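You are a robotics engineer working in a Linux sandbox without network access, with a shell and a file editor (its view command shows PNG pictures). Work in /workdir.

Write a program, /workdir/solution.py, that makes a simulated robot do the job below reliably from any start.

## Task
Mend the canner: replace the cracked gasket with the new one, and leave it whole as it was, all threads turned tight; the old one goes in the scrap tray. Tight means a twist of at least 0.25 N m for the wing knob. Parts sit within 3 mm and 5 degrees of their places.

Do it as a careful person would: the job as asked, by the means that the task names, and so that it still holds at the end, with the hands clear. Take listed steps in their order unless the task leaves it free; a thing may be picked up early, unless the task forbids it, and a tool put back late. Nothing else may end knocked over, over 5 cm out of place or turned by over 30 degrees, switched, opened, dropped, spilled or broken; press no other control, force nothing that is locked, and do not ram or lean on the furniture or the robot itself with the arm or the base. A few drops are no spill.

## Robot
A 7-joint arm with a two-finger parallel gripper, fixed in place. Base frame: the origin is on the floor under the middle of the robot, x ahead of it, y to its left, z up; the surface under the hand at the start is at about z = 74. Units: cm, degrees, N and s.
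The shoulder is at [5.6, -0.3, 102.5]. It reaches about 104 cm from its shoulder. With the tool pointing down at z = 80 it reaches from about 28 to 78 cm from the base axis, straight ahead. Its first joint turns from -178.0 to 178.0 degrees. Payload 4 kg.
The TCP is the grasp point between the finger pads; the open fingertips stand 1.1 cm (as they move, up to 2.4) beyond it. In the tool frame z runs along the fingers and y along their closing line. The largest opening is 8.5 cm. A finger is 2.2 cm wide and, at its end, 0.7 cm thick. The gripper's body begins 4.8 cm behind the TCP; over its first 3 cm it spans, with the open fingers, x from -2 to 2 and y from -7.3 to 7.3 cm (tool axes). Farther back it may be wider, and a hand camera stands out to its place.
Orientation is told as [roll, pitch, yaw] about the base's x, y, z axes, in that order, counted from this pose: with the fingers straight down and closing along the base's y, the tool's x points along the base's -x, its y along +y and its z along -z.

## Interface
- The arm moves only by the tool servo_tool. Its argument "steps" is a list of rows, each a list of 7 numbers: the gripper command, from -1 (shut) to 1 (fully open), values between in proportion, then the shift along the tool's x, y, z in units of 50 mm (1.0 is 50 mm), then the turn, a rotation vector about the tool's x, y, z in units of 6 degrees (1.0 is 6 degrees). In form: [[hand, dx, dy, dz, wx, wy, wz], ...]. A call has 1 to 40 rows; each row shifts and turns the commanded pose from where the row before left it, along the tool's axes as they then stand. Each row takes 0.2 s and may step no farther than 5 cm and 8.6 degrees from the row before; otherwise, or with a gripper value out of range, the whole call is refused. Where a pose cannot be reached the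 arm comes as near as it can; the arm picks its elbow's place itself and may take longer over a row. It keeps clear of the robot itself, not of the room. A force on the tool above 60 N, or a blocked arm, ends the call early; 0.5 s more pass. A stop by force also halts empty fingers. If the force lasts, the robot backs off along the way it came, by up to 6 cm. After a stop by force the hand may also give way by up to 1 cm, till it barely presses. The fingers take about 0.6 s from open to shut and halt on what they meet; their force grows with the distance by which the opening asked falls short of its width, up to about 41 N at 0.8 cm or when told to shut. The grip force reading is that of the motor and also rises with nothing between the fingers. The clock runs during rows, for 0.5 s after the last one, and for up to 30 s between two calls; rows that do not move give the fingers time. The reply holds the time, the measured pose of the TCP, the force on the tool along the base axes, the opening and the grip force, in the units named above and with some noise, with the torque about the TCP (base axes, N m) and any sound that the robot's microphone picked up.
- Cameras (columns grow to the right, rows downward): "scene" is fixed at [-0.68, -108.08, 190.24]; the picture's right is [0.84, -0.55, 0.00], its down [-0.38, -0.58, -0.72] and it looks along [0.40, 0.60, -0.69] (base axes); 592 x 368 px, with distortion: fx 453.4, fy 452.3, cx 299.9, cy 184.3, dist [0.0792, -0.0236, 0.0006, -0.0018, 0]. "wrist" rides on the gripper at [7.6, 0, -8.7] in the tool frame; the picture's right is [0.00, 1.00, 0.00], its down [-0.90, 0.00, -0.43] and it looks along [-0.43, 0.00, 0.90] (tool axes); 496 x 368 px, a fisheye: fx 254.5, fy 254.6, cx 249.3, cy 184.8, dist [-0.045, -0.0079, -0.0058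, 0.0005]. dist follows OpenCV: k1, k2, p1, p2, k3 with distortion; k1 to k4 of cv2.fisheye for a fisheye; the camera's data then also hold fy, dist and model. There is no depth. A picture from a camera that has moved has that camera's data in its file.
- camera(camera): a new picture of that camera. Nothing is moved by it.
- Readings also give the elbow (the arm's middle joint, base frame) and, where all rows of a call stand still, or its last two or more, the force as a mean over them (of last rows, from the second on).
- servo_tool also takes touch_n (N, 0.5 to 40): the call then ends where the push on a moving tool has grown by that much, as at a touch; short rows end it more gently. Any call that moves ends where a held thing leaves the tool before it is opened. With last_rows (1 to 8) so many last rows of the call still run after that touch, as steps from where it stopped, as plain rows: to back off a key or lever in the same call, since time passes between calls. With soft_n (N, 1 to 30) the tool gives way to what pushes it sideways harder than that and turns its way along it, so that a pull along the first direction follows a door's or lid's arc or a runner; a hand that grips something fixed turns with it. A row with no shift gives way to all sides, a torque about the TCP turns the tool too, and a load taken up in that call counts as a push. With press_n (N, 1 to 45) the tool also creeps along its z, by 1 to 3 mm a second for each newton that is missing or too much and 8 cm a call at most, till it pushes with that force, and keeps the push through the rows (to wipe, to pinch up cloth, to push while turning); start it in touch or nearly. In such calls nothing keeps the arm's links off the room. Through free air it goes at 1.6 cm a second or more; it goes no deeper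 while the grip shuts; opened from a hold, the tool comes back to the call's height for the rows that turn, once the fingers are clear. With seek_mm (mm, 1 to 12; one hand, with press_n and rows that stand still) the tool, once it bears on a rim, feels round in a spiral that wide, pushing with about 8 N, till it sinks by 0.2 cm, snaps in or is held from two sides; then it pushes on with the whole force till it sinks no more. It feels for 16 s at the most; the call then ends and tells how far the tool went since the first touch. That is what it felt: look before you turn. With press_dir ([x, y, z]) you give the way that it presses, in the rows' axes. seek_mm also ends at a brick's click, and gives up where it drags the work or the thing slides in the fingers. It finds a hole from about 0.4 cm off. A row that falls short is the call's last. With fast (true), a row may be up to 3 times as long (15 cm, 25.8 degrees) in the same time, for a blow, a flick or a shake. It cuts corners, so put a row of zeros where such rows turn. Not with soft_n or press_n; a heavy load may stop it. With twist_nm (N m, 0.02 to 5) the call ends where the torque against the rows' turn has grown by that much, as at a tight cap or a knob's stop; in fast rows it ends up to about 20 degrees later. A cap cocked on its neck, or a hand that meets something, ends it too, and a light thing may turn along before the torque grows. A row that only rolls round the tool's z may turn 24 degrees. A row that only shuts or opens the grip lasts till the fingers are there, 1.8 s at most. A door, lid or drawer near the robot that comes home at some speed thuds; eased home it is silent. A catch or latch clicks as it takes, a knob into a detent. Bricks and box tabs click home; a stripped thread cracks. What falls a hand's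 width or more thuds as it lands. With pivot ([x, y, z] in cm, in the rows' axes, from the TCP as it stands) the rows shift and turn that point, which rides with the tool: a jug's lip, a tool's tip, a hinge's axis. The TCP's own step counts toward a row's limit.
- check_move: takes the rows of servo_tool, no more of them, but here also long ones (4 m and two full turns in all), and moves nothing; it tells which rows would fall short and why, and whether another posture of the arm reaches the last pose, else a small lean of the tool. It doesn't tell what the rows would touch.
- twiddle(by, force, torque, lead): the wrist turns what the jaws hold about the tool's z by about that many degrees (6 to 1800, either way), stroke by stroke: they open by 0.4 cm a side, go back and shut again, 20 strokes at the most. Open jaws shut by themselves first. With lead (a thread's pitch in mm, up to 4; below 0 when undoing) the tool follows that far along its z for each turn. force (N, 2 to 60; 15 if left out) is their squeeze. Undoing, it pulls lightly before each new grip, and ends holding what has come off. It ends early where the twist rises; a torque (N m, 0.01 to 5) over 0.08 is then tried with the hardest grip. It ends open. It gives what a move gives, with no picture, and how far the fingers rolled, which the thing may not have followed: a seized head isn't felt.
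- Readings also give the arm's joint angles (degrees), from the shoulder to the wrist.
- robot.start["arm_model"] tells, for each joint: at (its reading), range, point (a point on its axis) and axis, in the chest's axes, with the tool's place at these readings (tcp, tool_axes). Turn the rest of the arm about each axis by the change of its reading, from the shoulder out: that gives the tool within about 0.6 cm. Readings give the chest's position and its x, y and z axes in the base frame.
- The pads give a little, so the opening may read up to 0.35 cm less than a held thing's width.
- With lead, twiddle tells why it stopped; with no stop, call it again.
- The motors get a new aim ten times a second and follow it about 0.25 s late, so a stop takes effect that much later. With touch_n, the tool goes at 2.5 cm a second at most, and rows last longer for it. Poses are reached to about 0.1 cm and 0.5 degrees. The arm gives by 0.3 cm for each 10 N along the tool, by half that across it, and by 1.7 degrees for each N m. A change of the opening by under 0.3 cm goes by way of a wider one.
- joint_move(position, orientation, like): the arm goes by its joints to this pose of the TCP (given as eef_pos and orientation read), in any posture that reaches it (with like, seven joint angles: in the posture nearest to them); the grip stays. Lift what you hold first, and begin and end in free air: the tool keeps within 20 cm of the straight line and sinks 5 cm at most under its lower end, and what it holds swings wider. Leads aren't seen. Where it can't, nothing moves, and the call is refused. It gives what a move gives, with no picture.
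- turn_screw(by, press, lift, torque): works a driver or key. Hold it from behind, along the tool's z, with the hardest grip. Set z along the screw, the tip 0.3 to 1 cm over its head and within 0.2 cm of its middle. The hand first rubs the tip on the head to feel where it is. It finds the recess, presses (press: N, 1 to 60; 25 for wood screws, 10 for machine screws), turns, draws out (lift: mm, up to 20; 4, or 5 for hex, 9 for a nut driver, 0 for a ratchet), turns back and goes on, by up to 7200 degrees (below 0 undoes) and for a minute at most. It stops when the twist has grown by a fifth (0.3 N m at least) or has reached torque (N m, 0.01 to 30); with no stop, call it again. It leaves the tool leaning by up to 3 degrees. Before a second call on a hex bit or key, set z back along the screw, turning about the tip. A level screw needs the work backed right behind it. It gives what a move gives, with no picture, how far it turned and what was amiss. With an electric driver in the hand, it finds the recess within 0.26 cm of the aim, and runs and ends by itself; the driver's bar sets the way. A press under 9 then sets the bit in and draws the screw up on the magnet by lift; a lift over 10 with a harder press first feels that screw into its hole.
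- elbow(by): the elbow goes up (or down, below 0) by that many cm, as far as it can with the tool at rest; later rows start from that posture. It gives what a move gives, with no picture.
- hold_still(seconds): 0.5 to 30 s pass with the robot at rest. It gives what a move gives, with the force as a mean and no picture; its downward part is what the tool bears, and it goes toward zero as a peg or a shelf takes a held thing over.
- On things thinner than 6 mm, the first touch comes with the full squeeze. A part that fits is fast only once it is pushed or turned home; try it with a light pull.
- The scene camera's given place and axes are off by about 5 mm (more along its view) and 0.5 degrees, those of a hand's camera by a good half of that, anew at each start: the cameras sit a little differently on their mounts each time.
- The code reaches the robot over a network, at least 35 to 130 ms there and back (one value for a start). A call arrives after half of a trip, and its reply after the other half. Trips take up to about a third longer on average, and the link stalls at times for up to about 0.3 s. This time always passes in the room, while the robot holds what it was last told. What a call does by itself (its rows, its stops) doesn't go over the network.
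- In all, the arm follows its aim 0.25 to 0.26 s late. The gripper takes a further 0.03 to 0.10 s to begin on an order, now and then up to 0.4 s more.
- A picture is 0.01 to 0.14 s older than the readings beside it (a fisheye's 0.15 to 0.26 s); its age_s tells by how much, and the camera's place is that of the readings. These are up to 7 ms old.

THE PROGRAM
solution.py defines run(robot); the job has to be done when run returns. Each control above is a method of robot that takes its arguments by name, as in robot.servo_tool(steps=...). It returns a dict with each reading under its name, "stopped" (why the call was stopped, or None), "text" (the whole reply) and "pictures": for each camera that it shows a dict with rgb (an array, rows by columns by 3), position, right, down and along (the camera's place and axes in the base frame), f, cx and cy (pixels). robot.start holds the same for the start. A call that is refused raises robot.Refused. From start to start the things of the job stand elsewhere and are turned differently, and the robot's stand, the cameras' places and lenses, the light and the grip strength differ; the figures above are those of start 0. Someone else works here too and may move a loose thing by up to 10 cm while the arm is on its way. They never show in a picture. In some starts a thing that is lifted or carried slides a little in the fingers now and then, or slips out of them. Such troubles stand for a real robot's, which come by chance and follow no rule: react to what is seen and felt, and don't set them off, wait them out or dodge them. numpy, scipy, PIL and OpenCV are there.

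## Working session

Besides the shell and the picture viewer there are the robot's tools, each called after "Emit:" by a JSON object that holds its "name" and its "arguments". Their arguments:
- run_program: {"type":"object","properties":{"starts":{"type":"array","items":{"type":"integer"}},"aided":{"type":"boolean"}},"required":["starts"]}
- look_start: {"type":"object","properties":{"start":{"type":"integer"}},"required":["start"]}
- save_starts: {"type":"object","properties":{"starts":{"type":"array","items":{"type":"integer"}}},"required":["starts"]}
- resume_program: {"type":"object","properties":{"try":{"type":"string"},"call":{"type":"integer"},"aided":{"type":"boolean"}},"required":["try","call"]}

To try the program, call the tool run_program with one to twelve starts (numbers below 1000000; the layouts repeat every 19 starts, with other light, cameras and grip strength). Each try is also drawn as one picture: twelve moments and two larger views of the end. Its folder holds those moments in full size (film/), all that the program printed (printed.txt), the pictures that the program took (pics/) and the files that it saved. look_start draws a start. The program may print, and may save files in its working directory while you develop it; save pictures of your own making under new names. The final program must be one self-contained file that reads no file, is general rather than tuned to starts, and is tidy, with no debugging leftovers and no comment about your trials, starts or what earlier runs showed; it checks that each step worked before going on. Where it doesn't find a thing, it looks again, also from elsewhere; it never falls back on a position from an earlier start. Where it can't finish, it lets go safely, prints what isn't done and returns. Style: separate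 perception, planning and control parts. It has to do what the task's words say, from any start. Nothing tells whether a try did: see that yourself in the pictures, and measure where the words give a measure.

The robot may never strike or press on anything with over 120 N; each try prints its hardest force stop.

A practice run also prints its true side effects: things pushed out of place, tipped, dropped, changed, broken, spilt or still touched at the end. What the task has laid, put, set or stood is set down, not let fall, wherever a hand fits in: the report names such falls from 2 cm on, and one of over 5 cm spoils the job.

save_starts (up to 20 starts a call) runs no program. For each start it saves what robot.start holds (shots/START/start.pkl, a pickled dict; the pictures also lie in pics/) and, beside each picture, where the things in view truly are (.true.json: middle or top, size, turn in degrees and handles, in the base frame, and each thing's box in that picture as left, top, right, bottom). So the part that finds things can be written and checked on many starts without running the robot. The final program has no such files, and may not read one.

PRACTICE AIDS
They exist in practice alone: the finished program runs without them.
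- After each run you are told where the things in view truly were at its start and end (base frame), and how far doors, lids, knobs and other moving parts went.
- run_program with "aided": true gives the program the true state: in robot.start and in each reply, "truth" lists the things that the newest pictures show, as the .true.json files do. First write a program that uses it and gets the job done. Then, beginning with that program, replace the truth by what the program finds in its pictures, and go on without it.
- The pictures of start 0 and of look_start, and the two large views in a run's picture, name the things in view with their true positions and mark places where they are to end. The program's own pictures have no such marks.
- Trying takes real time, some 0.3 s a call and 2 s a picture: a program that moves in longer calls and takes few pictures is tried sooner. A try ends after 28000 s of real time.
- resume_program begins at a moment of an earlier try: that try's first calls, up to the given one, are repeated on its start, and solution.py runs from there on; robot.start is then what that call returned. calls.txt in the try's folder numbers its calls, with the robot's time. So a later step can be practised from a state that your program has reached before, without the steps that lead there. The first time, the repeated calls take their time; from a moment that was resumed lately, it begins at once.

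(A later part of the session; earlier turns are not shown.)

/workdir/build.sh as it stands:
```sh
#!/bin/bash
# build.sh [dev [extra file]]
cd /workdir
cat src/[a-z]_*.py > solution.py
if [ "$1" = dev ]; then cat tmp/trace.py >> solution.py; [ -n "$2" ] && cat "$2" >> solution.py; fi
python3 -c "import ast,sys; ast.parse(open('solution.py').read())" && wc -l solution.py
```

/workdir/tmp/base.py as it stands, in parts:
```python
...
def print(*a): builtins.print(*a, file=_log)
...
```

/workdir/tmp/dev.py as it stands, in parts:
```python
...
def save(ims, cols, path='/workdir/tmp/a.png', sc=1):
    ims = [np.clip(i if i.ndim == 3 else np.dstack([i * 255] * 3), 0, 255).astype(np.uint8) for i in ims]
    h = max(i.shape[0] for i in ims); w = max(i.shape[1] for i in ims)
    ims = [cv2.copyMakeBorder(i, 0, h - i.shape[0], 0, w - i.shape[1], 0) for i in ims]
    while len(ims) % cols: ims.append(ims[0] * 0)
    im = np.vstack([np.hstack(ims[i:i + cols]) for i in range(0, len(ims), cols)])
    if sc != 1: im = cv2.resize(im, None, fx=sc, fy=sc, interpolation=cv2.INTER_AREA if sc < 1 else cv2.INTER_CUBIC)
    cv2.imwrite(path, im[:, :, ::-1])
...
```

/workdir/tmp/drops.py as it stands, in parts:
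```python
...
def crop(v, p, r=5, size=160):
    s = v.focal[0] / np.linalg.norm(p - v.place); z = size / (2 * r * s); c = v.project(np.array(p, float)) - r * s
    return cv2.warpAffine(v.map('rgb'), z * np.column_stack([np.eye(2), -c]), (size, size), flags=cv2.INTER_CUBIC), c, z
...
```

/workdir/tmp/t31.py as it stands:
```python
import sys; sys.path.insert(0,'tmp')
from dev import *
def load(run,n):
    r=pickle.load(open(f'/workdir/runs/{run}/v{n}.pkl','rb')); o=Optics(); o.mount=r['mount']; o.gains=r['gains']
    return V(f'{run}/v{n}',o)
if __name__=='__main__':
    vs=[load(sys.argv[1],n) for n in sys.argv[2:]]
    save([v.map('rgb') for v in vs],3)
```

```bash
cd /workdir && cat src/i_job.py; cat tmp/trace.py; cat tmp/x_slip.py
```

```text
# =============================================================================
# The job
# =============================================================================

class Job:
    def __init__(self, robot):
        self.bench = Bench(robot)
        self.arm, self.things = self.bench.arm, self.bench.things
        self.home = self.home_views = None
        self.steps = [("draw the canner within reach", self.draw_canner_near),
                      ("take the knobs off", self.take_knobs_off),
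                      ("set the lid aside", self.set_lid_aside),
                      ("put the old gasket in the scrap tray", self.scrap_old_gasket),
                      ("lay the new gasket on the pot", self.fit_new_gasket),
                      ("put the lid back on", self.fit_lid),
                      ("screw the knobs back on", self.fit_knobs),
                      ("tighten the knobs", self.tighten_knobs),
                      ("slide the canner back to its place", self.return_canner)]

    @property
    def scene(self):
        return self.bench.scene

    @contextmanager
    def minding_slips(self):
        """A slip ends the try at hand; the next one starts by looking for the thing."""
        try:
            yield
        except Dropped:
            self.bench.lose_load()

    # --- the canner ---

    def slide_canner(self, goal, tolerance):
        """Slides the closed canner by its handle. Tells whether each stud stands within tolerance of its goal."""
        for slides_left in range(4, -1, -1):
            pot = self.things["pot"]
            if gap(studs_of(pot), studs_of(goal)).max() < tolerance:
                return True
            way = plan_slide(self.scene, unwound(goal, pot[3]))
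            if way is None or not slides_left:
                return False
            lids = [raised(pose, RING_HEIGHT) for pose in [pot] + way]
            with self.minding_slips():
                if self.bench.take("lid", plan_handle_grip(lids)[0]):
                    self.bench.drag(lids[1:])
            self.bench.note_canner(self.things["lid"])
            self.bench.locate_canner()

    def draw_canner_near(self):
        self.bench.survey()
        self.home, self.home_views = self.bench.locate_canner(calibrate=True), self.bench.views
        self.bench.map_table()
        for _ in attempts(3, "the canner can't be brought within reach"):
            work = plan_work_place(self.scene)
            if work is None:
                self.clear_gasket_away()
            elif self.slide_canner(work, tolerance=1.2):
                break
            self.bench.survey()
        self.bench.locate_canner(calibrate=True)

    def return_canner(self):
        seen = find_lid(self.home_views, raised(self.home, RING_HEIGHT), 2, (LID_SEAT,))
        home = self.home if seen is None else raised(seen, -RING_HEIGHT)
        self.bench.survey()
        self.bench.locate_canner()
        if not self.slide_canner(home, tolerance=0.18) and gap(self.things["pot"], home) > 2:
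            raise Trouble("the canner can't be slid back")

    # --- the knobs ---

    def stud(self, index):
        return Stud(self.bench, studs_of(self.bench.locate_canner())[index])

    def take_knobs_off(self):
        self.bench.survey()
        for index, name in enumerate(KNOBS):
            stud = self.stud(index)
            reserved = {"resting lid": plan_lid_rest(self.scene)[0]}
            self.bench.hold(name, stud.unscrew())
            for _ in attempts(5, f"the {name} can't be set aside"):
                with self.minding_slips():
                    if self.bench.load or self.take_knob(name):
                        self.bench.lift(2.0)
                        self.bench.put_away(lambda scene: plan_knob_rest(scene.imagining(reserved), name, stud.place))
                        break
            self.right_knob(name)

    def right_knob(self, name):
        """Sees to it that a loose knob stands on the table, with room round it. Returns the hand's grip at it."""
        failed = []
        for _ in attempts(8, f"the {name} can't be stood up"):
            for turns in ((0,), (-90, 0, 90)):
                self.bench.locate(name, turns)
                hand = plan_knob_grip(self.scene, name)
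                if hand is not None:
                    return hand
            way, width = plan_awkward_grip(self.scene, name, failed)
            failed.append(way[-1])
            with self.minding_slips():
                if self.bench.take_awkwardly(name, way, width):
                    failed.pop()
                    knob, hand = self.bench.load_pose, self.arm.pose
                    self.bench.put_awkwardly(plan_righting(self.scene, name, knob, hand, width))

    def take_knob(self, name):
        """Tells whether the knob is in the fingers."""
        self.bench.go(raised(self.right_knob(name), HOVER), HANDLING["knob"].opening)
        knob = find_standing_knob(self.arm.look(), self.things[name], 0.6)
        if knob is None:
            return False
        self.things[name] = knob
        hand = plan_knob_grip(self.scene, name)
        return hand is not None and self.bench.take(name, hand)

    def fit_knobs(self):
        for index, name in enumerate(KNOBS):
            stud, misses = self.stud(index), 0
            for _ in attempts(9, f"the {name} won't go on its stud"):
                with self.minding_slips():
                    if self.bench.load or self.take_knob(name):
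                        self.bench.lift(2.0)
                        if stud.start_thread(feel=misses > 0):
                            break
                        misses += 1
                        if misses % 2 == 0:
                            self.bench.put_away(lambda scene: plan_knob_rest(scene, name, stud.place))
            del self.things[name]
            stud.run_down()

    def tighten_knobs(self):
        for place in studs_of(self.bench.locate_canner()):
            Stud(self.bench, place).tighten()

    # --- the lid ---

    def set_lid_aside(self):
        self.bench.survey()
        self.bench.locate_canner()
        for _ in attempts(4, "the lid can't be set aside"):
            lid = self.things["lid"]
            if lid[2] < RIM:
                break
            rest = plan_lid_rest(self.scene)[0]
            if rest is None:
                raise Trouble("there is no room for the lid")
            with self.minding_slips():
                if self.bench.take("lid", plan_handle_grip([lid, rest])[0]):
                    self.bench.lift(3.0)
                    self.bench.put_away(lambda scene: plan_lid_rest(scene)[0])
            self.bench.locate("lid")
        self.things["old gasket"] = self.bench.locate("pot", (-90, 90))

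    def fit_lid(self):
        for attempt in attempts(5, "the lid won't go over the studs"):
            pot = self.bench.locate("pot", (-90, 90))
            lid = self.bench.locate("lid")
            seat = pose_at(pot, LID_SEAT, lid[3] + wrap(pot[3] - lid[3]))
            with self.minding_slips():
                if self.bench.take("lid", plan_handle_grip([lid, seat])[0]):
                    self.bench.lift(2.0)
                    if self.lower_lid(seat):
                        self.bench.let_go(HANDLING["lid"].release)
                        self.things["lid"] = seat
                        return
                    self.bench.put_away(lambda scene: plan_rest(scene, "lid", (lid[3],), lid)[0])

    def lower_lid(self, seat):
        """Tells whether the lid has gone over the studs and down on the gasket."""
        for feel in (False, True, True):
            self.bench.bring(raised(seat, STUD_TOP + 0.5 - LID_SEAT))
            height = self.bench.set_down(LID_SEAT)
            if height > 0.5 and feel:
                self.arm.run(self.arm.motion().wait().wait(), press_n=8, seek_mm=4)
                height = self.bench.load_pose[2] - LID_SEAT
            if height < 0.5:
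                return True
            self.bench.lift(STUD_TOP + 1.5 - self.bench.load_pose[2] + 0.6)
        return False

    # --- the gaskets ---

    def move_gasket(self, name, goal):
        hand, laid = plan_gasket_move(self.scene, name, goal)
        on_table = self.things[name][2] < RIM - 5
        with self.minding_slips():
            if self.bench.take(name, hand):
                self.bench.lift(3.6 if on_table else 1.5)
                if on_table:
                    self.arm.run(self.arm.motion().by(plan_escape(self.scene, name, self.bench.load_pose), stride=1.5))
                if not self.bench.put(laid):
                    held = self.bench.load_pose
                    self.bench.put_away(lambda scene: plan_rest(scene, name, (held[3],), held)[0])

    def clear_gasket_away(self):
        self.bench.locate("new gasket")
        rest = plan_gasket_rest(self.scene)
        if rest is None:
            raise Trouble("there is no room to work on the canner")
        self.move_gasket("new gasket", rest)

    def scrap_old_gasket(self):
        for _ in attempts(5, "the old gasket can't be laid in the tray"):
            tray = self.bench.locate("tray")
            gasket = self.bench.locate("old gasket")
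            if gasket[2] < RIM - 5 and gap(gasket, tray) < TRAY_HALF - RING_OUTER:
                break
            self.move_gasket("old gasket", raised(tray, TRAY_FLOOR))
        del self.things["old gasket"]

    def fit_new_gasket(self):
        name = "new gasket"
        for attempt in attempts(6, "the new gasket won't lie true on the pot"):
            pot = self.bench.locate("pot", (-90, 90))
            gasket = find_gasket(COLOURS[name], self.bench.views, pot, 5, (RIM,))
            if gasket is not None and gap(gasket, pot) < 0.14 + 0.025 * attempt:
                break
            self.things[name] = self.bench.locate(name) if gasket is None else gasket
            self.move_gasket(name, pot)
        del self.things[name]

    # --- the whole ---

    def perform(self):
        while self.steps:
            self.steps[0][1]()
            self.steps.pop(0)

    def withdraw(self):
        """Sets down what is held and takes the hand clear."""
        if self.bench.load is not None:
            self.arm.lower(TABLE + 2.5, touch=4, stride=0.5)
        if self.arm.asked_opening == SHUT:
            self.bench.let_go(min(self.arm.opening + 2.5, FULL_OPENING))
        self.bench.rise()


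def run(robot):
    job = Job(robot)
    try:
        job.perform()
        print("The gasket is replaced, the knobs are tight and the canner is back in its place.")
    except (Trouble, Dropped, robot.Refused) as trouble:
        print(f"Stopped: {trouble}. Not done: {'; '.join(name for name, _ in job.steps)}.")
    try:
        job.withdraw()
    except (Trouble, Dropped, robot.Refused) as trouble:
        print(f"The hand couldn't withdraw: {trouble}.")


# ---------------- development tracing (not part of the final program) ----------------
import builtins, faulthandler, os, pickle, time, traceback
np.set_printoptions(precision=2, suppress=True, linewidth=250)
_log = open('log.txt', 'w', buffering=1)
_S = dict(n=0, truth=[], last=None, depth=0, pics=0, job=None)
def log(*a): builtins.print(*a, file=_log)
def _fmt(x):
    if isinstance(x, np.ndarray): return np.array2string(x, separator=',').replace(' ', '').replace('\n', '') if x.size <= 18 else f'array{x.shape}'
    if isinstance(x, (float, np.floating)): return f'{x:.2f}'
    if isinstance(x, View): return f'v{x.number}'
    if isinstance(x, Fit): return f'Fit({_fmt(x.pose)} sup={x.support:.2f})'
    if isinstance(x, (Outline, Patch)): return type(x).__name__
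    if isinstance(x, (list, tuple)): return '[' + ' '.join(_fmt(y) for y in x[:6]) + ']'
    if isinstance(x, (str, int, bool, np.bool_, type(None))): return str(x)
    return '.'
def _brief(r):
    ab = {'clock': 't', 'eef_pos': 'p', 'orientation': 'o', 'wrist_force': 'F', 'mean force': 'mF', 'ft_torque': 'T', 'opening': 'w', 'finger_force': 'g'}
    s = ' '.join(f'{ab[k]}={str(r[k]).replace(" ", "")}' for k in ab if r.get(k) is not None)
    for k in r:
        if 'sound' in k or 'heard' in k or 'since' in k: s += f' {k}={r[k]}'
        if k.startswith('out of reach'): s += f' SHORT<{r[k]}>'
    s += ' j=' + str([round(a) for a in r['joint angles']]).replace(' ', '')
    return s + (f' STOP<{r["stopped"][:75]}>' if r.get('stopped') else '')
def _truth(r):
    out = []
    for t in r.get('truth') or []:
        if 'centre' in t:
            c = np.array(t['centre'], float)
            if t['name'] in ('canner lid', 'canner pot'): c = c - 1.5 * heading(t['yaw'] + 90.0)
            out.append(f"{t['name'].split()[-1][:4] if t['name'] != 'cracked gasket' else 'old'}({c[0]:.1f},{c[1]:.1f},{t['foot_top_z'][0]},{t['yaw']:.0f}{',T' + str(t['tilt']) if t.get('tilt') else ''})")
    return ' '.join(out)
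class _Robot:
    def __init__(s, robot):
        s._r, s.Refused = robot, robot.Refused
        s.start = robot.start if 'eef_pos' in robot.start else robot.hold_still(seconds=0.5)
        _S['last'] = s.start; _S['keys'] = set(s.start); _S['tr'] = ''
    def __getattr__(s, name):
        def call(**kw):
            faulthandler.dump_traceback_later(400, exit=True, file=_log)
            r = getattr(s._r, name)(**kw)
            _S['n'] += 1
            if name == 'camera':
                _S['pics'] += 1
                pic = dict(r['pictures'][kw['camera']]); pic.pop('rgb')
                _S['pic'] = dict(r, state={k: v for k, v in _S['last'].items() if k != 'truth'})
            else: _S['last'] = r
            new = set(r) - _S['keys']; _S['keys'] |= new
            log(f"{'  ' * _S['depth']}#{_S['n']}", f"v{_S['pics']}" if name == 'camera' else f"{name[:2]}{len(kw.get('steps', []))}",
                *[f'{k}={v}' for k, v in kw.items() if k not in ('steps', 'camera', 'position', 'orientation', 'like')], _brief(r) if name != 'camera' else '', ('NEW ' + str(new)) if new else '')
            t = _truth(r)
            if t and (name == 'camera' or r.get('stopped')): log(f"{'  ' * _S['depth']}   TRUE", t)
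            return r
        return call
def _traced(f, label, quiet=False):
    def g(*a, **k):
        if not quiet: log(f"{'  ' * _S['depth']}> {label}", *[_fmt(x) for x in a if _fmt(x) != '.'], *[f'{n}={_fmt(x)}' for n, x in k.items()])
        _S['depth'] += not quiet; t0 = time.process_time()
        try: r = f(*a, **k)
        except BaseException as e:
            _S['depth'] -= not quiet; log(f"{'  ' * _S['depth']}! {label}: {type(e).__name__} {e}"); raise
        _S['depth'] -= not quiet
        if quiet: log(f"{'  ' * _S['depth']}= {label}", *[_fmt(x) for x in a if _fmt(x) != '.' and 'Patch' not in _fmt(x)][:(1 if label == 'fit_knob' else 4)], '->', _fmt(r), f'({time.process_time() - t0:.1f}s)' if time.process_time() - t0 > 0.5 else '')
        elif r is not None: log(f"{'  ' * _S['depth']}< {label}", _fmt(r))
        return r
    return g
for _n in ('search', 'fit_outline', 'fit_knob', 'plan_work_place', 'plan_knob_rest', 'plan_gasket_move', 'plan_gasket_rest', 'plan_escape', 'plan_knob_grip', 'plan_awkward_grip', 'plan_righting'):
    globals()[_n] = _traced(globals()[_n], _n, True)
for _c, _skip in ((Job, ('perform', 'minding_slips')), (Stud, ('_regrip',)), (Bench, ('go', 'finder', 'back_out', 'hand_for', 'hold', 'check_grip', 'views_over', 'sweep', 'rise', 'map_table'))):
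    for _n, _f in list(vars(_c).items()):
        if callable(_f) and _n not in _skip and _n != '__init__': setattr(_c, _n, _traced(_f, _n))
_look = Arm.look
def _look_saving(self):
    v = _look(self); v.number = _S['pics']
    pickle.dump(dict(_S['pic'], mount=self.optics.mount, gains=self.optics.gains), open(f"v{v.number}.pkl", 'wb'))
    return v
Arm.look = _look_saving
_calibrate = calibrate_camera
def calibrate_camera(views, lid):
    r = _calibrate(views, lid); log('MOUNT', views[0].optics.mount, 'gains', views[0].optics.gains); return r
def _perform(self):
    _S['job'] = self
    while self.steps:
        log(f"STEP {self.steps[0][0]} at call {_S['n']} t={_S['last']['clock']}")
        if self.scene is not None:
            for v in self.home_views + self.bench.views: v._maps = {}
            pickle.dump(dict(left=len(self.steps), things=self.things, maps=(self.scene.bare, self.scene.grid, self.scene._footing, self.scene._strangers), optics=vars(self.arm.optics), aim=self.arm.aim,
                             home=self.home, home_views=[v.number for v in self.home_views]), open(f"state{_S['n']}.pkl", 'wb'))
        self.steps[0][1]()
        self.steps.pop(0)
Job.perform = _perform
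_run = run
def run(robot):
    faulthandler.dump_traceback_later(400, exit=True, file=_log)
    try: _run(_Robot(robot))
    except BaseException:
        log(traceback.format_exc()); raise
    finally: faulthandler.cancel_dump_traceback_later()
    log('END', 'left', [n for n, _ in _S['job'].steps], 't', _S['last']['clock'], 'calls', _S['n'], 'pics', _S['pics'])


# lets go of gaskets and the lid at a chance moment of the carry
_follow = Arm.follow
def _slipping(self, poses, opening=None, stride=3.8, turn=MOST_TURN):
    job = _S['job']; name = job.bench.load; step = job.steps[0][0] if job.steps else ''
    rng = _S.setdefault('rng', np.random.default_rng(int(abs(job.home[0] * 1000)) + SEED)) if job.home is not None else None
    count = _S.setdefault('drops', {})
    if name in ('lid', 'old gasket', 'new gasket') and stride == 2.8 and count.get(step, 0) < MOST.get(step, 0) and gap(poses[-1], self.aim) > 8:
        count[step] = count.get(step, 0) + 1
        if rng.uniform() < CHANCE.get(step, 1):
            motion = self.motion()
            for pose in poses:
                if not np.allclose(leaning_out(pose), motion.pose, atol=0.02): motion.to(pose, stride, turn).wait()
            n = int(rng.integers(2, len(motion.rows) - 2))
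            part = self.motion()
            for aim, _ in motion.aims[:n]: part.step(aim)
            self.run(part.wait()); log('DROPPED', name, job.bench.load_pose)
            self.run(self.motion().fingers(4.5).wait().wait().wait())
            raise Dropped()
    return _follow(self, poses, opening, stride, turn)
Arm.follow = _slipping
SEED = 1
MOST = {'set the lid aside': 1, 'put the old gasket in the scrap tray': 2, 'lay the new gasket on the pot': 2, 'put the lid back on': 2}
CHANCE = {'set the lid aside': 0.25}
_init = Job.__init__
def _new_init(self, robot):
    _init(self, robot); self.steps = self.steps[:6]
Job.__init__ = _new_init
```

```bash
cd /workdir && ./build.sh dev
```

```text
2153 solution.py
```

Emit:
{"name": "run_program", "arguments": {"starts": [100,101,102,103,104,105,106,107,108,109,110,111]}}

```text
start 100: the program ran to its end; ended at 1555 s after 594 calls; force stops 0; side effects: none; picture: runs/025_start100/film.png
truly, at the start (base frame, cm): canner pot middle [64.1, 2.0, 82.3], turned -87.0 degrees; gasket middle [36.5, 12.2, 74.6], turned -88.0 degrees; canner lid middle [64.2, 2.0, 92.9], turned -87.0 degrees; wing knob middle [76.0, 2.5, 91.0], turned -87.0 degrees; wing knob middle [55.4, 13.2, 91.0], turned -87.0 degrees; wing knob middle [56.5, -10.0, 91.0], turned -87.0 degrees; cracked gasket middle [62.6, 1.9, 88.1], turned -87.0 degrees; canner scrap top [42.7, -54.1, 74.4], turned -113.0 degrees
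truly, at the end (base frame, cm): canner pot middle [64.1, 1.9, 82.3], turned -87.0 degrees; gasket middle [62.6, 1.7, 88.1], turned -119.0 degrees; canner lid middle [64.1, 1.9, 92.9], turned -87.0 degrees; wing knob middle [76.0, 2.4, 91.0], turned 40.0 degrees; wing knob middle [55.4, 13.1, 91.0], turned 53.0 degrees; wing knob middle [56.5, -10.1, 91.0], turned 32.0 degrees; cracked gasket middle [42.8, -54.2, 75.0], turned -69.0 degrees; canner scrap top [42.7, -54.1, 74.4], turned -113.0 degrees
The gasket is replaced, the knobs are tight and the canner is back in its place.

start 101: the program ran to its end; ended at 1580 s after 598 calls; force stops 0; side effects: none; picture: runs/025_start101/film.png
truly, at the start (base frame, cm): canner pot middle [72.5, 12.9, 82.3], turned -102.0 degrees; gasket middle [40.6, 12.7, 74.6], turned -180.0 degrees; canner lid middle [72.5, 12.9, 92.9], turned -102.0 degrees; wing knob middle [84.1, 10.3, 91.0], turned -102.0 degrees; wing knob middle [67.0, 26.0, 91.0], turned -102.0 degrees; wing knob middle [62.0, 3.3, 91.0], turned -102.0 degrees; cracked gasket middle [71.0, 13.2, 88.1], turned -102.0 degrees; canner scrap top [41.5, -34.6, 74.4], turned -88.0 degrees
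truly, at the end (base frame, cm): canner pot middle [72.6, 12.9, 82.3], turned -103.0 degrees; gasket middle [71.1, 13.1, 88.1], turned -159.0 degrees; canner lid middle [72.6, 12.9, 92.9], turned -103.0 degrees; wing knob middle [84.2, 10.3, 91.0], turned -105.0 degrees; wing knob middle [67.1, 26.0, 91.0], turned -81.0 degrees; wing knob middle [62.0, 3.3, 91.0], turned -82.0 degrees; cracked gasket middle [41.7, -34.6, 75.0], turned 169.0 degrees; canner scrap top [41.6, -34.5, 74.4], turned -88.0 degrees
The gasket is replaced, the knobs are tight and the canner is back in its place.

start 102: the program ran to its end; ended at 1489 s after 585 calls; force stops 0; side effects: none; picture: runs/025_start102/film.png
truly, at the start (base frame, cm): canner pot middle [75.7, -0.7, 82.3], turned -78.0 degrees; gasket middle [39.8, 18.6, 74.6], turned 141.0 degrees; canner lid middle [75.8, -0.7, 92.9], turned -78.0 degrees; wing knob middle [87.3, 1.8, 91.0], turned -78.0 degrees; wing knob middle [65.2, 8.9, 91.0], turned -78.0 degrees; wing knob middle [70.2, -13.8, 91.0], turned -78.0 degrees; cracked gasket middle [74.3, -1.1, 88.1], turned -78.0 degrees; canner scrap top [49.2, -48.2, 74.4], turned -85.0 degrees
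truly, at the end (base frame, cm): canner pot middle [75.8, -0.8, 82.3], turned -78.0 degrees; gasket middle [74.3, -1.0, 88.1], turned 91.0 degrees; canner lid middle [75.8, -0.8, 92.9], turned -78.0 degrees; wing knob middle [87.4, 1.7, 91.0], turned 43.0 degrees; wing knob middle [65.3, 8.8, 91.0], turned 51.0 degrees; wing knob middle [70.2, -13.9, 91.0], turned 23.0 degrees; cracked gasket middle [49.4, -48.2, 75.0], turned -99.0 degrees; canner scrap top [49.2, -48.2, 74.4], turned -85.0 degrees
The gasket is replaced, the knobs are tight and the canner is back in its place.

start 103: the program ran to its end; ended at 1418 s after 551 calls; force stops 0; side effects: none; picture: runs/025_start103/film.png
truly, at the start (base frame, cm): canner pot middle [70.5, -3.0, 82.3], turned -110.0 degrees; gasket middle [37.5, 12.1, 74.6], turned 176.0 degrees; canner lid middle [70.6, -3.0, 92.9], turned -110.0 degrees; wing knob middle [81.7, -7.1, 91.0], turned -110.0 degrees; wing knob middle [66.9, 10.8, 91.0], turned -110.0 degrees; wing knob middle [58.8, -11.0, 91.0], turned -110.0 degrees; cracked gasket middle [69.1, -2.4, 88.1], turned -110.0 degrees; canner scrap top [38.5, -51.5, 74.4], turned -91.0 degrees
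truly, at the end (base frame, cm): canner pot middle [70.5, -3.1, 82.3], turned -111.0 degrees; gasket middle [69.3, -2.6, 88.1], turned 115.0 degrees; canner lid middle [70.6, -3.0, 92.9], turned -111.0 degrees; wing knob middle [81.7, -7.3, 91.0], turned 31.0 degrees; wing knob middle [67.0, 10.6, 91.0], turned 49.0 degrees; wing knob middle [58.8, -11.1, 91.0], turned -38.0 degrees; cracked gasket middle [38.8, -51.6, 75.0], turned -122.0 degrees; canner scrap top [38.6, -51.6, 74.4], turned -91.0 degrees
The gasket is replaced, the knobs are tight and the canner is back in its place.

start 104: the program ran to its end; ended at 1481 s after 584 calls; force stops 0; side effects: none; picture: runs/025_start104/film.png
truly, at the start (base frame, cm): canner pot middle [74.4, 1.9, 82.3], turned -91.0 degrees; gasket middle [42.4, 13.5, 74.6], turned -117.0 degrees; canner lid middle [74.4, 1.9, 92.9], turned -91.0 degrees; wing knob middle [86.3, 1.8, 91.0], turned -91.0 degrees; wing knob middle [66.4, 13.7, 91.0], turned -91.0 degrees; wing knob middle [66.0, -9.6, 91.0], turned -91.0 degrees; cracked gasket middle [72.9, 2.0, 88.1], turned -91.0 degrees; canner scrap top [49.0, -46.4, 74.4], turned -97.0 degrees
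truly, at the end (base frame, cm): canner pot middle [74.3, 1.9, 82.3], turned -91.0 degrees; gasket middle [72.9, 2.0, 88.1], turned -165.0 degrees; canner lid middle [74.4, 1.9, 92.9], turned -91.0 degrees; wing knob middle [86.2, 1.8, 91.0], turned 23.0 degrees; wing knob middle [66.3, 13.7, 91.0], turned 29.0 degrees; wing knob middle [65.9, -9.5, 91.0], turned 4.0 degrees; cracked gasket middle [49.2, -46.4, 75.0], turned -92.0 degrees; canner scrap top [49.0, -46.4, 74.4], turned -97.0 degrees
The gasket is replaced, the knobs are tight and the canner is back in its place.

start 105: the program ran to its end; ended at 1431 s after 557 calls; force stops 0; side effects: none; picture: runs/025_start105/film.png
truly, at the start (base frame, cm): canner pot middle [70.2, -1.8, 82.3], turned -60.0 degrees; gasket middle [41.2, 33.1, 74.6], turned -163.0 degrees; canner lid middle [70.2, -1.7, 92.9], turned -60.0 degrees; wing knob middle [80.5, 4.2, 91.0], turned -60.0 degrees; wing knob middle [57.3, 4.2, 91.0], turned -60.0 degrees; wing knob middle [68.9, -15.9, 91.0], turned -60.0 degrees; cracked gasket middle [68.9, -2.5, 88.1], turned -60.0 degrees; canner scrap top [40.6, -41.0, 74.4], turned -97.0 degrees
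truly, at the end (base frame, cm): canner pot middle [70.2, -1.8, 82.3], turned -60.0 degrees; gasket middle [68.8, -2.4, 88.1], turned 165.0 degrees; canner lid middle [70.2, -1.7, 92.9], turned -60.0 degrees; wing knob middle [80.5, 4.2, 91.0], turned 59.0 degrees; wing knob middle [57.3, 4.1, 91.0], turned 69.0 degrees; wing knob middle [69.0, -15.9, 91.0], turned 42.0 degrees; cracked gasket middle [40.7, -41.0, 75.0], turned -81.0 degrees; canner scrap top [40.6, -41.0, 74.4], turned -97.0 degrees
The gasket is replaced, the knobs are tight and the canner is back in its place.

start 106: the program ran to its end; ended at 1506 s after 582 calls; force stops 0; side effects: none; picture: runs/025_start106/film.png
truly, at the start (base frame, cm): canner pot middle [71.1, -1.3, 82.3], turned -92.0 degrees; gasket middle [39.2, 25.1, 74.6], turned 52.0 degrees; canner lid middle [71.1, -1.3, 92.9], turned -92.0 degrees; wing knob middle [83.0, -1.7, 91.0], turned -92.0 degrees; wing knob middle [63.3, 10.6, 91.0], turned -92.0 degrees; wing knob middle [62.5, -12.6, 91.0], turned -92.0 degrees; cracked gasket middle [69.6, -1.2, 88.1], turned -92.0 degrees; canner scrap top [47.3, -43.0, 74.4], turned -111.0 degrees
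truly, at the end (base frame, cm): canner pot middle [71.0, -1.4, 82.3], turned -92.0 degrees; gasket middle [69.4, -1.4, 88.1], turned 46.0 degrees; canner lid middle [71.0, -1.3, 92.9], turned -92.0 degrees; wing knob middle [82.9, -1.8, 91.0], turned 39.0 degrees; wing knob middle [63.2, 10.5, 91.0], turned 48.0 degrees; wing knob middle [62.4, -12.7, 91.0], turned 23.0 degrees; cracked gasket middle [47.2, -43.0, 75.0], turned -82.0 degrees; canner scrap top [47.3, -43.1, 74.4], turned -111.0 degrees
The gasket is replaced, the knobs are tight and the canner is back in its place.

start 107: the program ran to its end; ended at 1534 s after 582 calls; force stops 0; side effects: none; picture: runs/025_start107/film.png
truly, at the start (base frame, cm): canner pot middle [69.3, 3.5, 82.3], turned -85.0 degrees; gasket middle [38.3, 7.3, 74.6], turned -72.0 degrees; canner lid middle [69.3, 3.5, 92.9], turned -85.0 degrees; wing knob middle [81.1, 4.6, 91.0], turned -85.0 degrees; wing knob middle [60.0, 14.3, 91.0], turned -85.0 degrees; wing knob middle [62.2, -8.8, 91.0], turned -85.0 degrees; cracked gasket middle [67.8, 3.4, 88.1], turned -85.0 degrees; canner scrap top [41.0, -46.2, 74.4], turned -108.0 degrees
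truly, at the end (base frame, cm): canner pot middle [69.2, 3.6, 82.3], turned -85.0 degrees; canner lid middle [69.3, 3.6, 92.9], turned -85.0 degrees; wing knob middle [81.1, 4.7, 91.0], turned 35.0 degrees; wing knob middle [60.0, 14.5, 91.0], turned 43.0 degrees; wing knob middle [62.1, -8.7, 91.0], turned 20.0 degrees; cracked gasket middle [41.3, -46.3, 75.0], turned -124.0 degrees; canner scrap top [41.0, -46.2, 74.4], turned -108.0 degrees
The gasket is replaced, the knobs are tight and the canner is back in its place.

start 108: the program ran to its end; ended at 1485 s after 564 calls; force stops 0; side effects: none; picture: runs/025_start108/film.png
truly, at the start (base frame, cm): canner pot middle [68.5, -20.8, 82.3], turned -95.0 degrees; gasket middle [38.2, -11.2, 74.6], turned -73.0 degrees; canner lid middle [68.6, -20.7, 92.9], turned -95.0 degrees; wing knob middle [80.4, -21.8, 91.0], turned -95.0 degrees; wing knob middle [61.4, -8.5, 91.0], turned -95.0 degrees; wing knob middle [59.4, -31.6, 91.0], turned -95.0 degrees; cracked gasket middle [67.1, -20.6, 88.1], turned -95.0 degrees; canner scrap top [44.5, -61.7, 74.4], turned -104.0 degrees
truly, at the end (base frame, cm): canner pot middle [68.5, -20.9, 82.3], turned -95.0 degrees; gasket middle [67.1, -20.7, 88.1], turned -34.0 degrees; canner lid middle [68.6, -20.8, 92.9], turned -95.0 degrees; wing knob middle [80.4, -21.9, 91.0], turned -114.0 degrees; wing knob middle [61.4, -8.5, 91.0], turned -107.0 degrees; wing knob middle [59.3, -31.7, 91.0], turned 46.0 degrees; cracked gasket middle [44.7, -61.7, 75.0], turned -55.0 degrees; canner scrap top [44.5, -61.8, 74.4], turned -104.0 degrees
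The gasket is replaced, the knobs are tight and the canner is back in its place.

start 109: the program ran to its end; ended at 1528 s after 604 calls; force stops 0; side effects: none; picture: runs/025_start109/film.png
truly, at the start (base frame, cm): canner pot middle [73.0, -1.6, 82.3], turned -74.0 degrees; gasket middle [41.1, 8.4, 74.6], turned -91.0 degrees; canner lid middle [73.1, -1.6, 92.9], turned -74.0 degrees; wing knob middle [84.5, 1.6, 91.0], turned -74.0 degrees; wing knob middle [62.0, 7.4, 91.0], turned -74.0 degrees; wing knob middle [68.3, -15.0, 91.0], turned -74.0 degrees; cracked gasket middle [71.6, -2.0, 88.1], turned -74.0 degrees; canner scrap top [44.9, -41.3, 74.4], turned -86.0 degrees
truly, at the end (base frame, cm): canner pot middle [73.2, -1.7, 82.3], turned -74.0 degrees; canner lid middle [73.1, -1.6, 92.9], turned -74.0 degrees; wing knob middle [84.6, 1.5, 91.0], turned -52.0 degrees; wing knob middle [62.1, 7.2, 91.0], turned 1.0 degrees; wing knob middle [68.4, -15.1, 91.0], turned 2.0 degrees; cracked gasket middle [45.1, -41.3, 75.0], turned -64.0 degrees; canner scrap top [44.9, -41.3, 74.4], turned -86.0 degrees
The gasket is replaced, the knobs are tight and the canner is back in its place.

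start 110: the program ran to its end; ended at 1506 s after 582 calls; force stops 0; side effects: none; picture: runs/025_start110/film.png
truly, at the start (base frame, cm): canner pot middle [73.5, -13.5, 82.3], turned -113.0 degrees; gasket middle [40.5, -1.3, 74.6], turned 103.0 degrees; canner lid middle [73.5, -13.5, 92.9], turned -113.0 degrees; wing knob middle [84.4, -18.2, 91.0], turned -113.0 degrees; wing knob middle [70.5, 0.4, 91.0], turned -113.0 degrees; wing knob middle [61.3, -20.9, 91.0], turned -113.0 degrees; cracked gasket middle [72.1, -12.9, 88.1], turned -113.0 degrees; canner scrap top [40.3, -50.3, 74.4], turned -82.0 degrees; scrap tray middle [40.3, -50.3, 75.1], turned -82.0 degrees
truly, at the end (base frame, cm): canner pot middle [73.6, -13.4, 82.3], turned -113.0 degrees; gasket middle [72.2, -12.9, 88.1], turned 123.0 degrees; canner lid middle [73.6, -13.4, 92.9], turned -114.0 degrees; wing knob middle [84.5, -18.2, 91.0], turned -129.0 degrees; wing knob middle [70.7, 0.5, 91.0], turned -96.0 degrees; wing knob middle [61.4, -20.8, 91.0], turned -109.0 degrees; cracked gasket middle [40.3, -50.3, 75.0], turned 174.0 degrees; canner scrap top [40.3, -50.3, 74.4], turned -82.0 degrees
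The gasket is replaced, the knobs are tight and the canner is back in its place.

start 111: the program ran to its end; ended at 1740 s after 640 calls; force stops 0; side effects: none; picture: runs/025_start111/film.png
truly, at the start (base frame, cm): canner pot middle [74.0, -5.8, 82.3], turned -42.0 degrees; gasket middle [38.6, -12.9, 74.6], turned 79.0 degrees; canner lid middle [74.0, -5.8, 92.9], turned -42.0 degrees; wing knob middle [81.9, 3.0, 91.0], turned -42.0 degrees; wing knob middle [59.8, -4.1, 91.0], turned -42.0 degrees; wing knob middle [77.1, -19.7, 91.0], turned -42.0 degrees; cracked gasket middle [72.9, -7.0, 88.1], turned -42.0 degrees; canner scrap top [38.3, -44.0, 74.4], turned -85.0 degrees
truly, at the end (base frame, cm): canner pot middle [73.9, -5.8, 82.3], turned -42.0 degrees; gasket middle [72.9, -6.8, 88.1], turned 82.0 degrees; canner lid middle [73.9, -5.8, 92.9], turned -42.0 degrees; wing knob middle [81.9, 3.0, 91.0], turned 37.0 degrees; wing knob middle [59.8, -4.1, 91.0], turned 33.0 degrees; wing knob middle [77.0, -19.6, 91.0], turned 21.0 degrees; cracked gasket middle [38.2, -44.1, 75.0], turned -62.0 degrees; canner scrap top [38.3, -44.0, 74.4], turned -85.0 degrees
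The gasket is replaced, the knobs are tight and the canner is back in its place.
```

```bash
cd /workdir && ls runs | tail -13 && python3 tmp/ev.py 025 | head -80; ls runs/025_start100 | head -20; cat runs/025_start100/printed.txt
```

```text
024_start80
025_start100
025_start101
025_start102
025_start103
025_start104
025_start105
025_start106
025_start107
025_start108
025_start109
025_start110
025_start111
== 025_start100
    slide the cann 594 END left [] t 1554.5 calls 594 pics 94
== 025_start101
    slide the cann 598 END left [] t 1580.4 calls 598 pics 106
== 025_start102
    lay the new ga 305 < take False
    slide the cann 585 END left [] t 1488.9 calls 585 pics 92
== 025_start103
    slide the cann 551 END left [] t 1417.7 calls 551 pics 86
== 025_start104
    put the lid ba 337 < look_at_load 1.06
    slide the cann 584 END left [] t 1481.0 calls 584 pics 94
== 025_start105
    lay the new ga 309 < look_at_load 0.42
    slide the cann 557 END left [] t 1431.0 calls 557 pics 90
== 025_start106
    set the lid as 273 < set_down 0.58
    put the lid ba 341 < look_at_load 0.52
    slide the cann 582 END left [] t 1506.2 calls 582 pics 92
== 025_start107
    slide the cann 582 END left [] t 1534.0 calls 582 pics 100
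== 025_start108
    slide the cann 564 END left [] t 1485.3 calls 564 pics 90
== 025_start109
    lay the new ga 309 < look_at_load 0.40
    slide the cann 604 END left [] t 1528.0 calls 604 pics 94
== 025_start110
    put the lid ba 354 < look_at_load 0.54
    slide the cann 582 END left [] t 1505.9 calls 582 pics 96
== 025_start111
    take the knobs 221 #221 se29 t=587.4 p=[66.92,-19STOP<stopped in row 15: the held thing left the tool; the commanded pose is now > NEW {'heard', 'stopped in row 15'}
    take the knobs 221 ! bring: Dropped
    take the knobs 221 ! put: Dropped
    take the knobs 221 ! put_away: Dropped
    slide the cann 640 END left [] t 1740.3 calls 640 pics 112
calls.txt
film
film.png
log.txt
pics
printed.txt
solution.py
state246.pkl
state278.pkl
state299.pkl
state341.pkl
state361.pkl
state43.pkl
state514.pkl
state564.pkl
v1.pkl
v10.pkl
v11.pkl
v12.pkl
v13.pkl
The gasket is replaced, the knobs are tight and the canner is back in its place.
```

View /workdir/runs/025_start107/film.png

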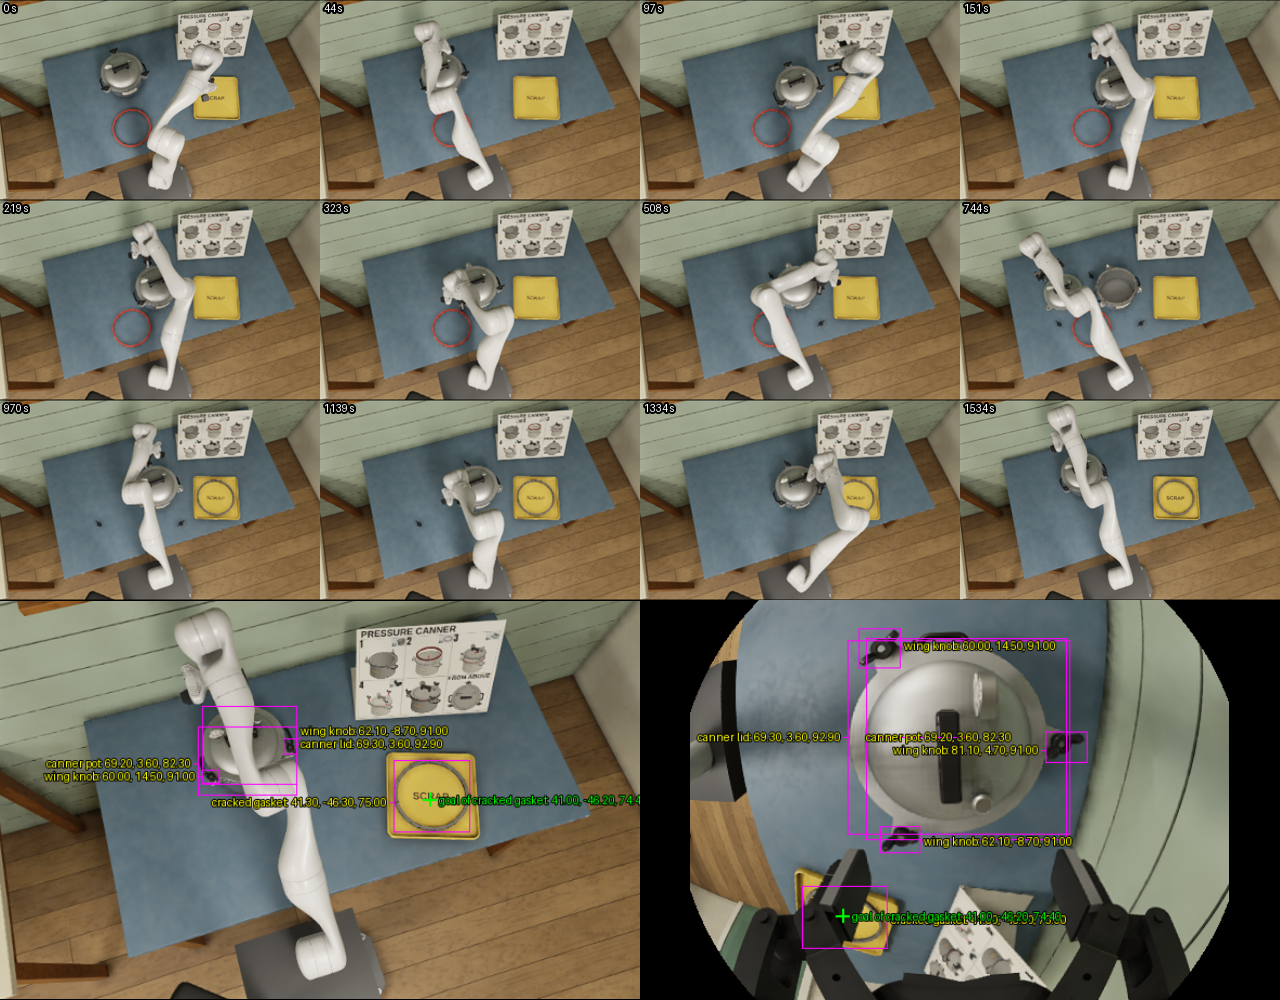

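```bash
cd /workdir && for s in 100 103 108; do echo == $s; sed -n '/STEP tighten/,/STEP slide/p' runs/025_start$s/log.txt | grep -E 'twist_nm' | cut -c1-260; done; ls runs/025_start107/pics | head -8; cat tmp/lg.sh; cat tmp/drops.py
```

```text
== 100
    #528 se20 twist_nm=0.4 t=1399.6 p=[69.16,-4.21,92.23] o=[0.2,0.0,-164.6] F=[-0.2,-0.6,1.0] T=[0.14,-0.02,-0.14] w=2.25 g=24.5 j=[9,52,34,52,-27,82,33] STOP<stopped in row 8: the torque grew by the amount asked; the commanded pose i> 
    #537 se20 twist_nm=0.4 t=1424.1 p=[48.67,6.59,92.21] o=[-0.2,0.1,117.6] F=[1.4,-0.6,-0.1] T=[-0.01,-0.01,0.0] w=2.39 g=24.8 j=[46,32,56,102,-29,62,-42] 
    #546 se20 twist_nm=0.4 t=1451.0 p=[48.67,6.62,92.26] o=[-0.1,0.0,-140.6] F=[0.6,-0.7,0.2] T=[-0.01,0.04,0.3] w=2.21 g=24.6 j=[34,26,36,101,-18,58,48] 
    #555 se20 twist_nm=0.4 t=1472.5 p=[48.72,6.64,92.3] o=[-0.1,0.2,-162.9] F=[0.3,0.2,1.0] T=[-0.01,-0.03,-0.01] w=2.35 g=24.4 j=[37,28,42,101,-21,59,29] STOP<stopped in row 13: the torque grew by the amount asked; the commanded pose > NEW {'stopped in row 13
    #563 se20 twist_nm=0.4 t=1494.8 p=[49.59,-16.56,92.31] o=[0.1,0.0,-172.6] F=[0.1,0.1,1.1] T=[0.03,-0.07,-0.12] w=2.23 g=25.2 j=[11,35,51,95,-29,65,55] STOP<stopped in row 12: the torque grew by the amount asked; the commanded pose > 
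== 103
    #496 se20 twist_nm=0.4 t=1298.0 p=[66.42,-13.87,92.24] o=[-0.1,0.0,-174.8] F=[0.6,1.2,-0.6] T=[-0.09,0.08,-0.08] w=2.25 g=33.9 j=[-29,54,-42,54,33,82,1] STOP<stopped in row 12: the torque grew by the amount asked; the commanded pose > NEW {'stopped in row 
    #504 se20 twist_nm=0.4 t=1318.0 p=[52.13,4.35,92.23] o=[-0.2,0.0,-156.2] F=[-0.8,1.0,-1.8] T=[-0.06,0.03,-0.07] w=2.23 g=33.8 j=[-24,36,-47,93,28,64,-7] STOP<stopped in row 10: the torque grew by the amount asked; the commanded pose > NEW {'stopped in row 
    #513 se20 twist_nm=0.4 t=1341.5 p=[43.47,-17.01,92.24] o=[-0.1,-0.2,116.4] F=[-0.3,1.5,-0.4] T=[-0.04,-0.02,-0.18] w=2.21 g=34.4 j=[-44,24,-27,103,13,56,-52] STOP<stopped in row 11: the torque grew by the amount asked; the commanded pose > NEW {'stopped in
== 108
    #499 se20 twist_nm=0.4 t=1345.7 p=[67.38,9.94,92.26] o=[-0.2,0.0,65.1] F=[0.0,-0.4,-0.6] T=[0.02,-0.05,0.07] w=2.37 g=32.4 j=[33,59,67,56,-52,90,-98] 
    #509 se20 twist_nm=0.4 t=1373.3 p=[67.39,9.95,92.31] o=[-0.2,-0.3,-136.9] F=[-1.0,0.9,0.5] T=[0.0,-0.08,-0.09] w=2.24 g=32.9 j=[25,52,42,55,-32,83,51] STOP<stopped in row 9: the torque grew by the amount asked; the commanded pose i> NEW {'stopped in row 9'
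    #517 se20 twist_nm=0.4 t=1391.3 p=[48.14,22.93,92.27] o=[-0.2,0.1,-130.1] F=[-1.1,0.6,0.2] T=[0.01,0.08,-0.09] w=2.24 g=33.0 j=[56,34,44,92,-26,64,44] STOP<stopped in row 8: the torque grew by the amount asked; the commanded pose i> 
    #525 se20 twist_nm=0.4 t=1411.2 p=[46.45,-0.23,92.27] o=[-0.3,-0.2,-157.1] F=[-1.2,1.2,0.2] T=[-0.04,-0.03,-0.03] w=2.24 g=33.0 j=[39,29,56,106,-27,60,52] STOP<stopped in row 11: the torque grew by the amount asked; the commanded pose > NEW {'stopped in ro
000_scene.json
000_scene.png
000_wrist.json
000_wrist.png
004_wrist.json
004_wrist.png
006_wrist.json
006_wrist.png
#!/bin/bash
# lg.sh run from to : compact log between two patterns
sed -n "/$2/,/$3/p" /workdir/runs/$1/log.txt | grep -v "= search" | sed -e 's/ F=\[[^]]*\]\( mF\)/\1/; s/^ *//; s/ j=\[[^]]*\]//; s/STOP<stopped in row \([0-9]*\): \(.\{0,32\}\)[^>]*>/STOP<\1 \2>/; s/ NEW {.*//' | cut -c1-${W:-210}
import sys, re; sys.path.insert(0,'/workdir/tmp')
from t31 import *
def arr(s): return np.array([float(x) for x in s.replace(',', ' ').split()])
def cases(runs='021'):
    out = []
    for f in sorted(glob.glob(f'/workdir/runs/{runs}_*/log.txt')):
        run = f.split('/')[-2]; pot = None; cur = None
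        for l in open(f):
            l = l.strip()
            if l.startswith('< locate_canner'): pot = arr(l[l.index('[') + 1:-1])
            if l.startswith('> stud'): cur = None
            if l.startswith('DROPPED'):
                cur = dict(run=run, pot=pot, index=int(l.split()[1]), stud=arr(l[l.index('[') + 1:-1]), A=[], B=[], true=None); out.append(cur)
            if l.startswith('FALLEN'): cur['true'] = arr(l[l.index('[') + 1:l.index(']')])
            m = re.match(r'#\d+ v(\d+)', l)
            if m and cur is not None: cur['B' if cur['true'] is not None else 'A'].append(int(m.group(1)))
    for c in out:
        v = load(c['run'], c['A'][0])
        ts = [t for n in c['A'] + c['B'] for t in pickle.load(open(f"/workdir/runs/{c['run']}/v{n}.pkl", 'rb'))['truth'] if t['name'] == 'wing knob' and gap(t['centre'], c['true']) < 0.3]
        c['t'] = ts[-1]
    return out
def crop(v, p, r=5, size=160):
    s = v.focal[0] / np.linalg.norm(p - v.place); z = size / (2 * r * s); c = v.project(np.array(p, float)) - r * s
    return cv2.warpAffine(v.map('rgb'), z * np.column_stack([np.eye(2), -c]), (size, size), flags=cv2.INTER_CUBIC), c, z
if __name__ == '__main__':
    cs = [c for c in cases() if not (c['true'][3] == 0 and c['true'][2] > 91)]
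    ims = []
    for c in cs:
        print(c['run'], c['t']['centre'], c['t']['yaw'], c['t']['tilt'], c['t']['foot_top_z'], c['A'], c['B'])
        for n in (c['A'][1:2] + c['B'] + c['A'])[:4]:
            ims.append(crop(load(c['run'], n), c['true'][:3], 4.5, 170)[0] * 1.3)
    save(ims, 12)
```

```bash
cd /workdir && python3 - <<'E'
from PIL import Image
import glob
fs=sorted(glob.glob('runs/025_start107/film/*'))
print(fs)
im=Image.open(fs[0]); print(im.size)
im=Image.open('runs/025_start107/film.png').crop((345,610,515,725)).resize((1190,805),Image.LANCZOS); im.save('tmp/a.png')
E
```

```text
['runs/025_start107/film/00_0s.png', 'runs/025_start107/film/01_44s.png', 'runs/025_start107/film/02_97s.png', 'runs/025_start107/film/03_151s.png', 'runs/025_start107/film/04_219s.png', 'runs/025_start107/film/05_323s.png', 'runs/025_start107/film/06_508s.png', 'runs/025_start107/film/07_744s.png', 'runs/025_start107/film/08_970s.png', 'runs/025_start107/film/09_1139s.png', 'runs/025_start107/film/10_1334s.png', 'runs/025_start107/film/11_1534s.png']
(640, 400)
```

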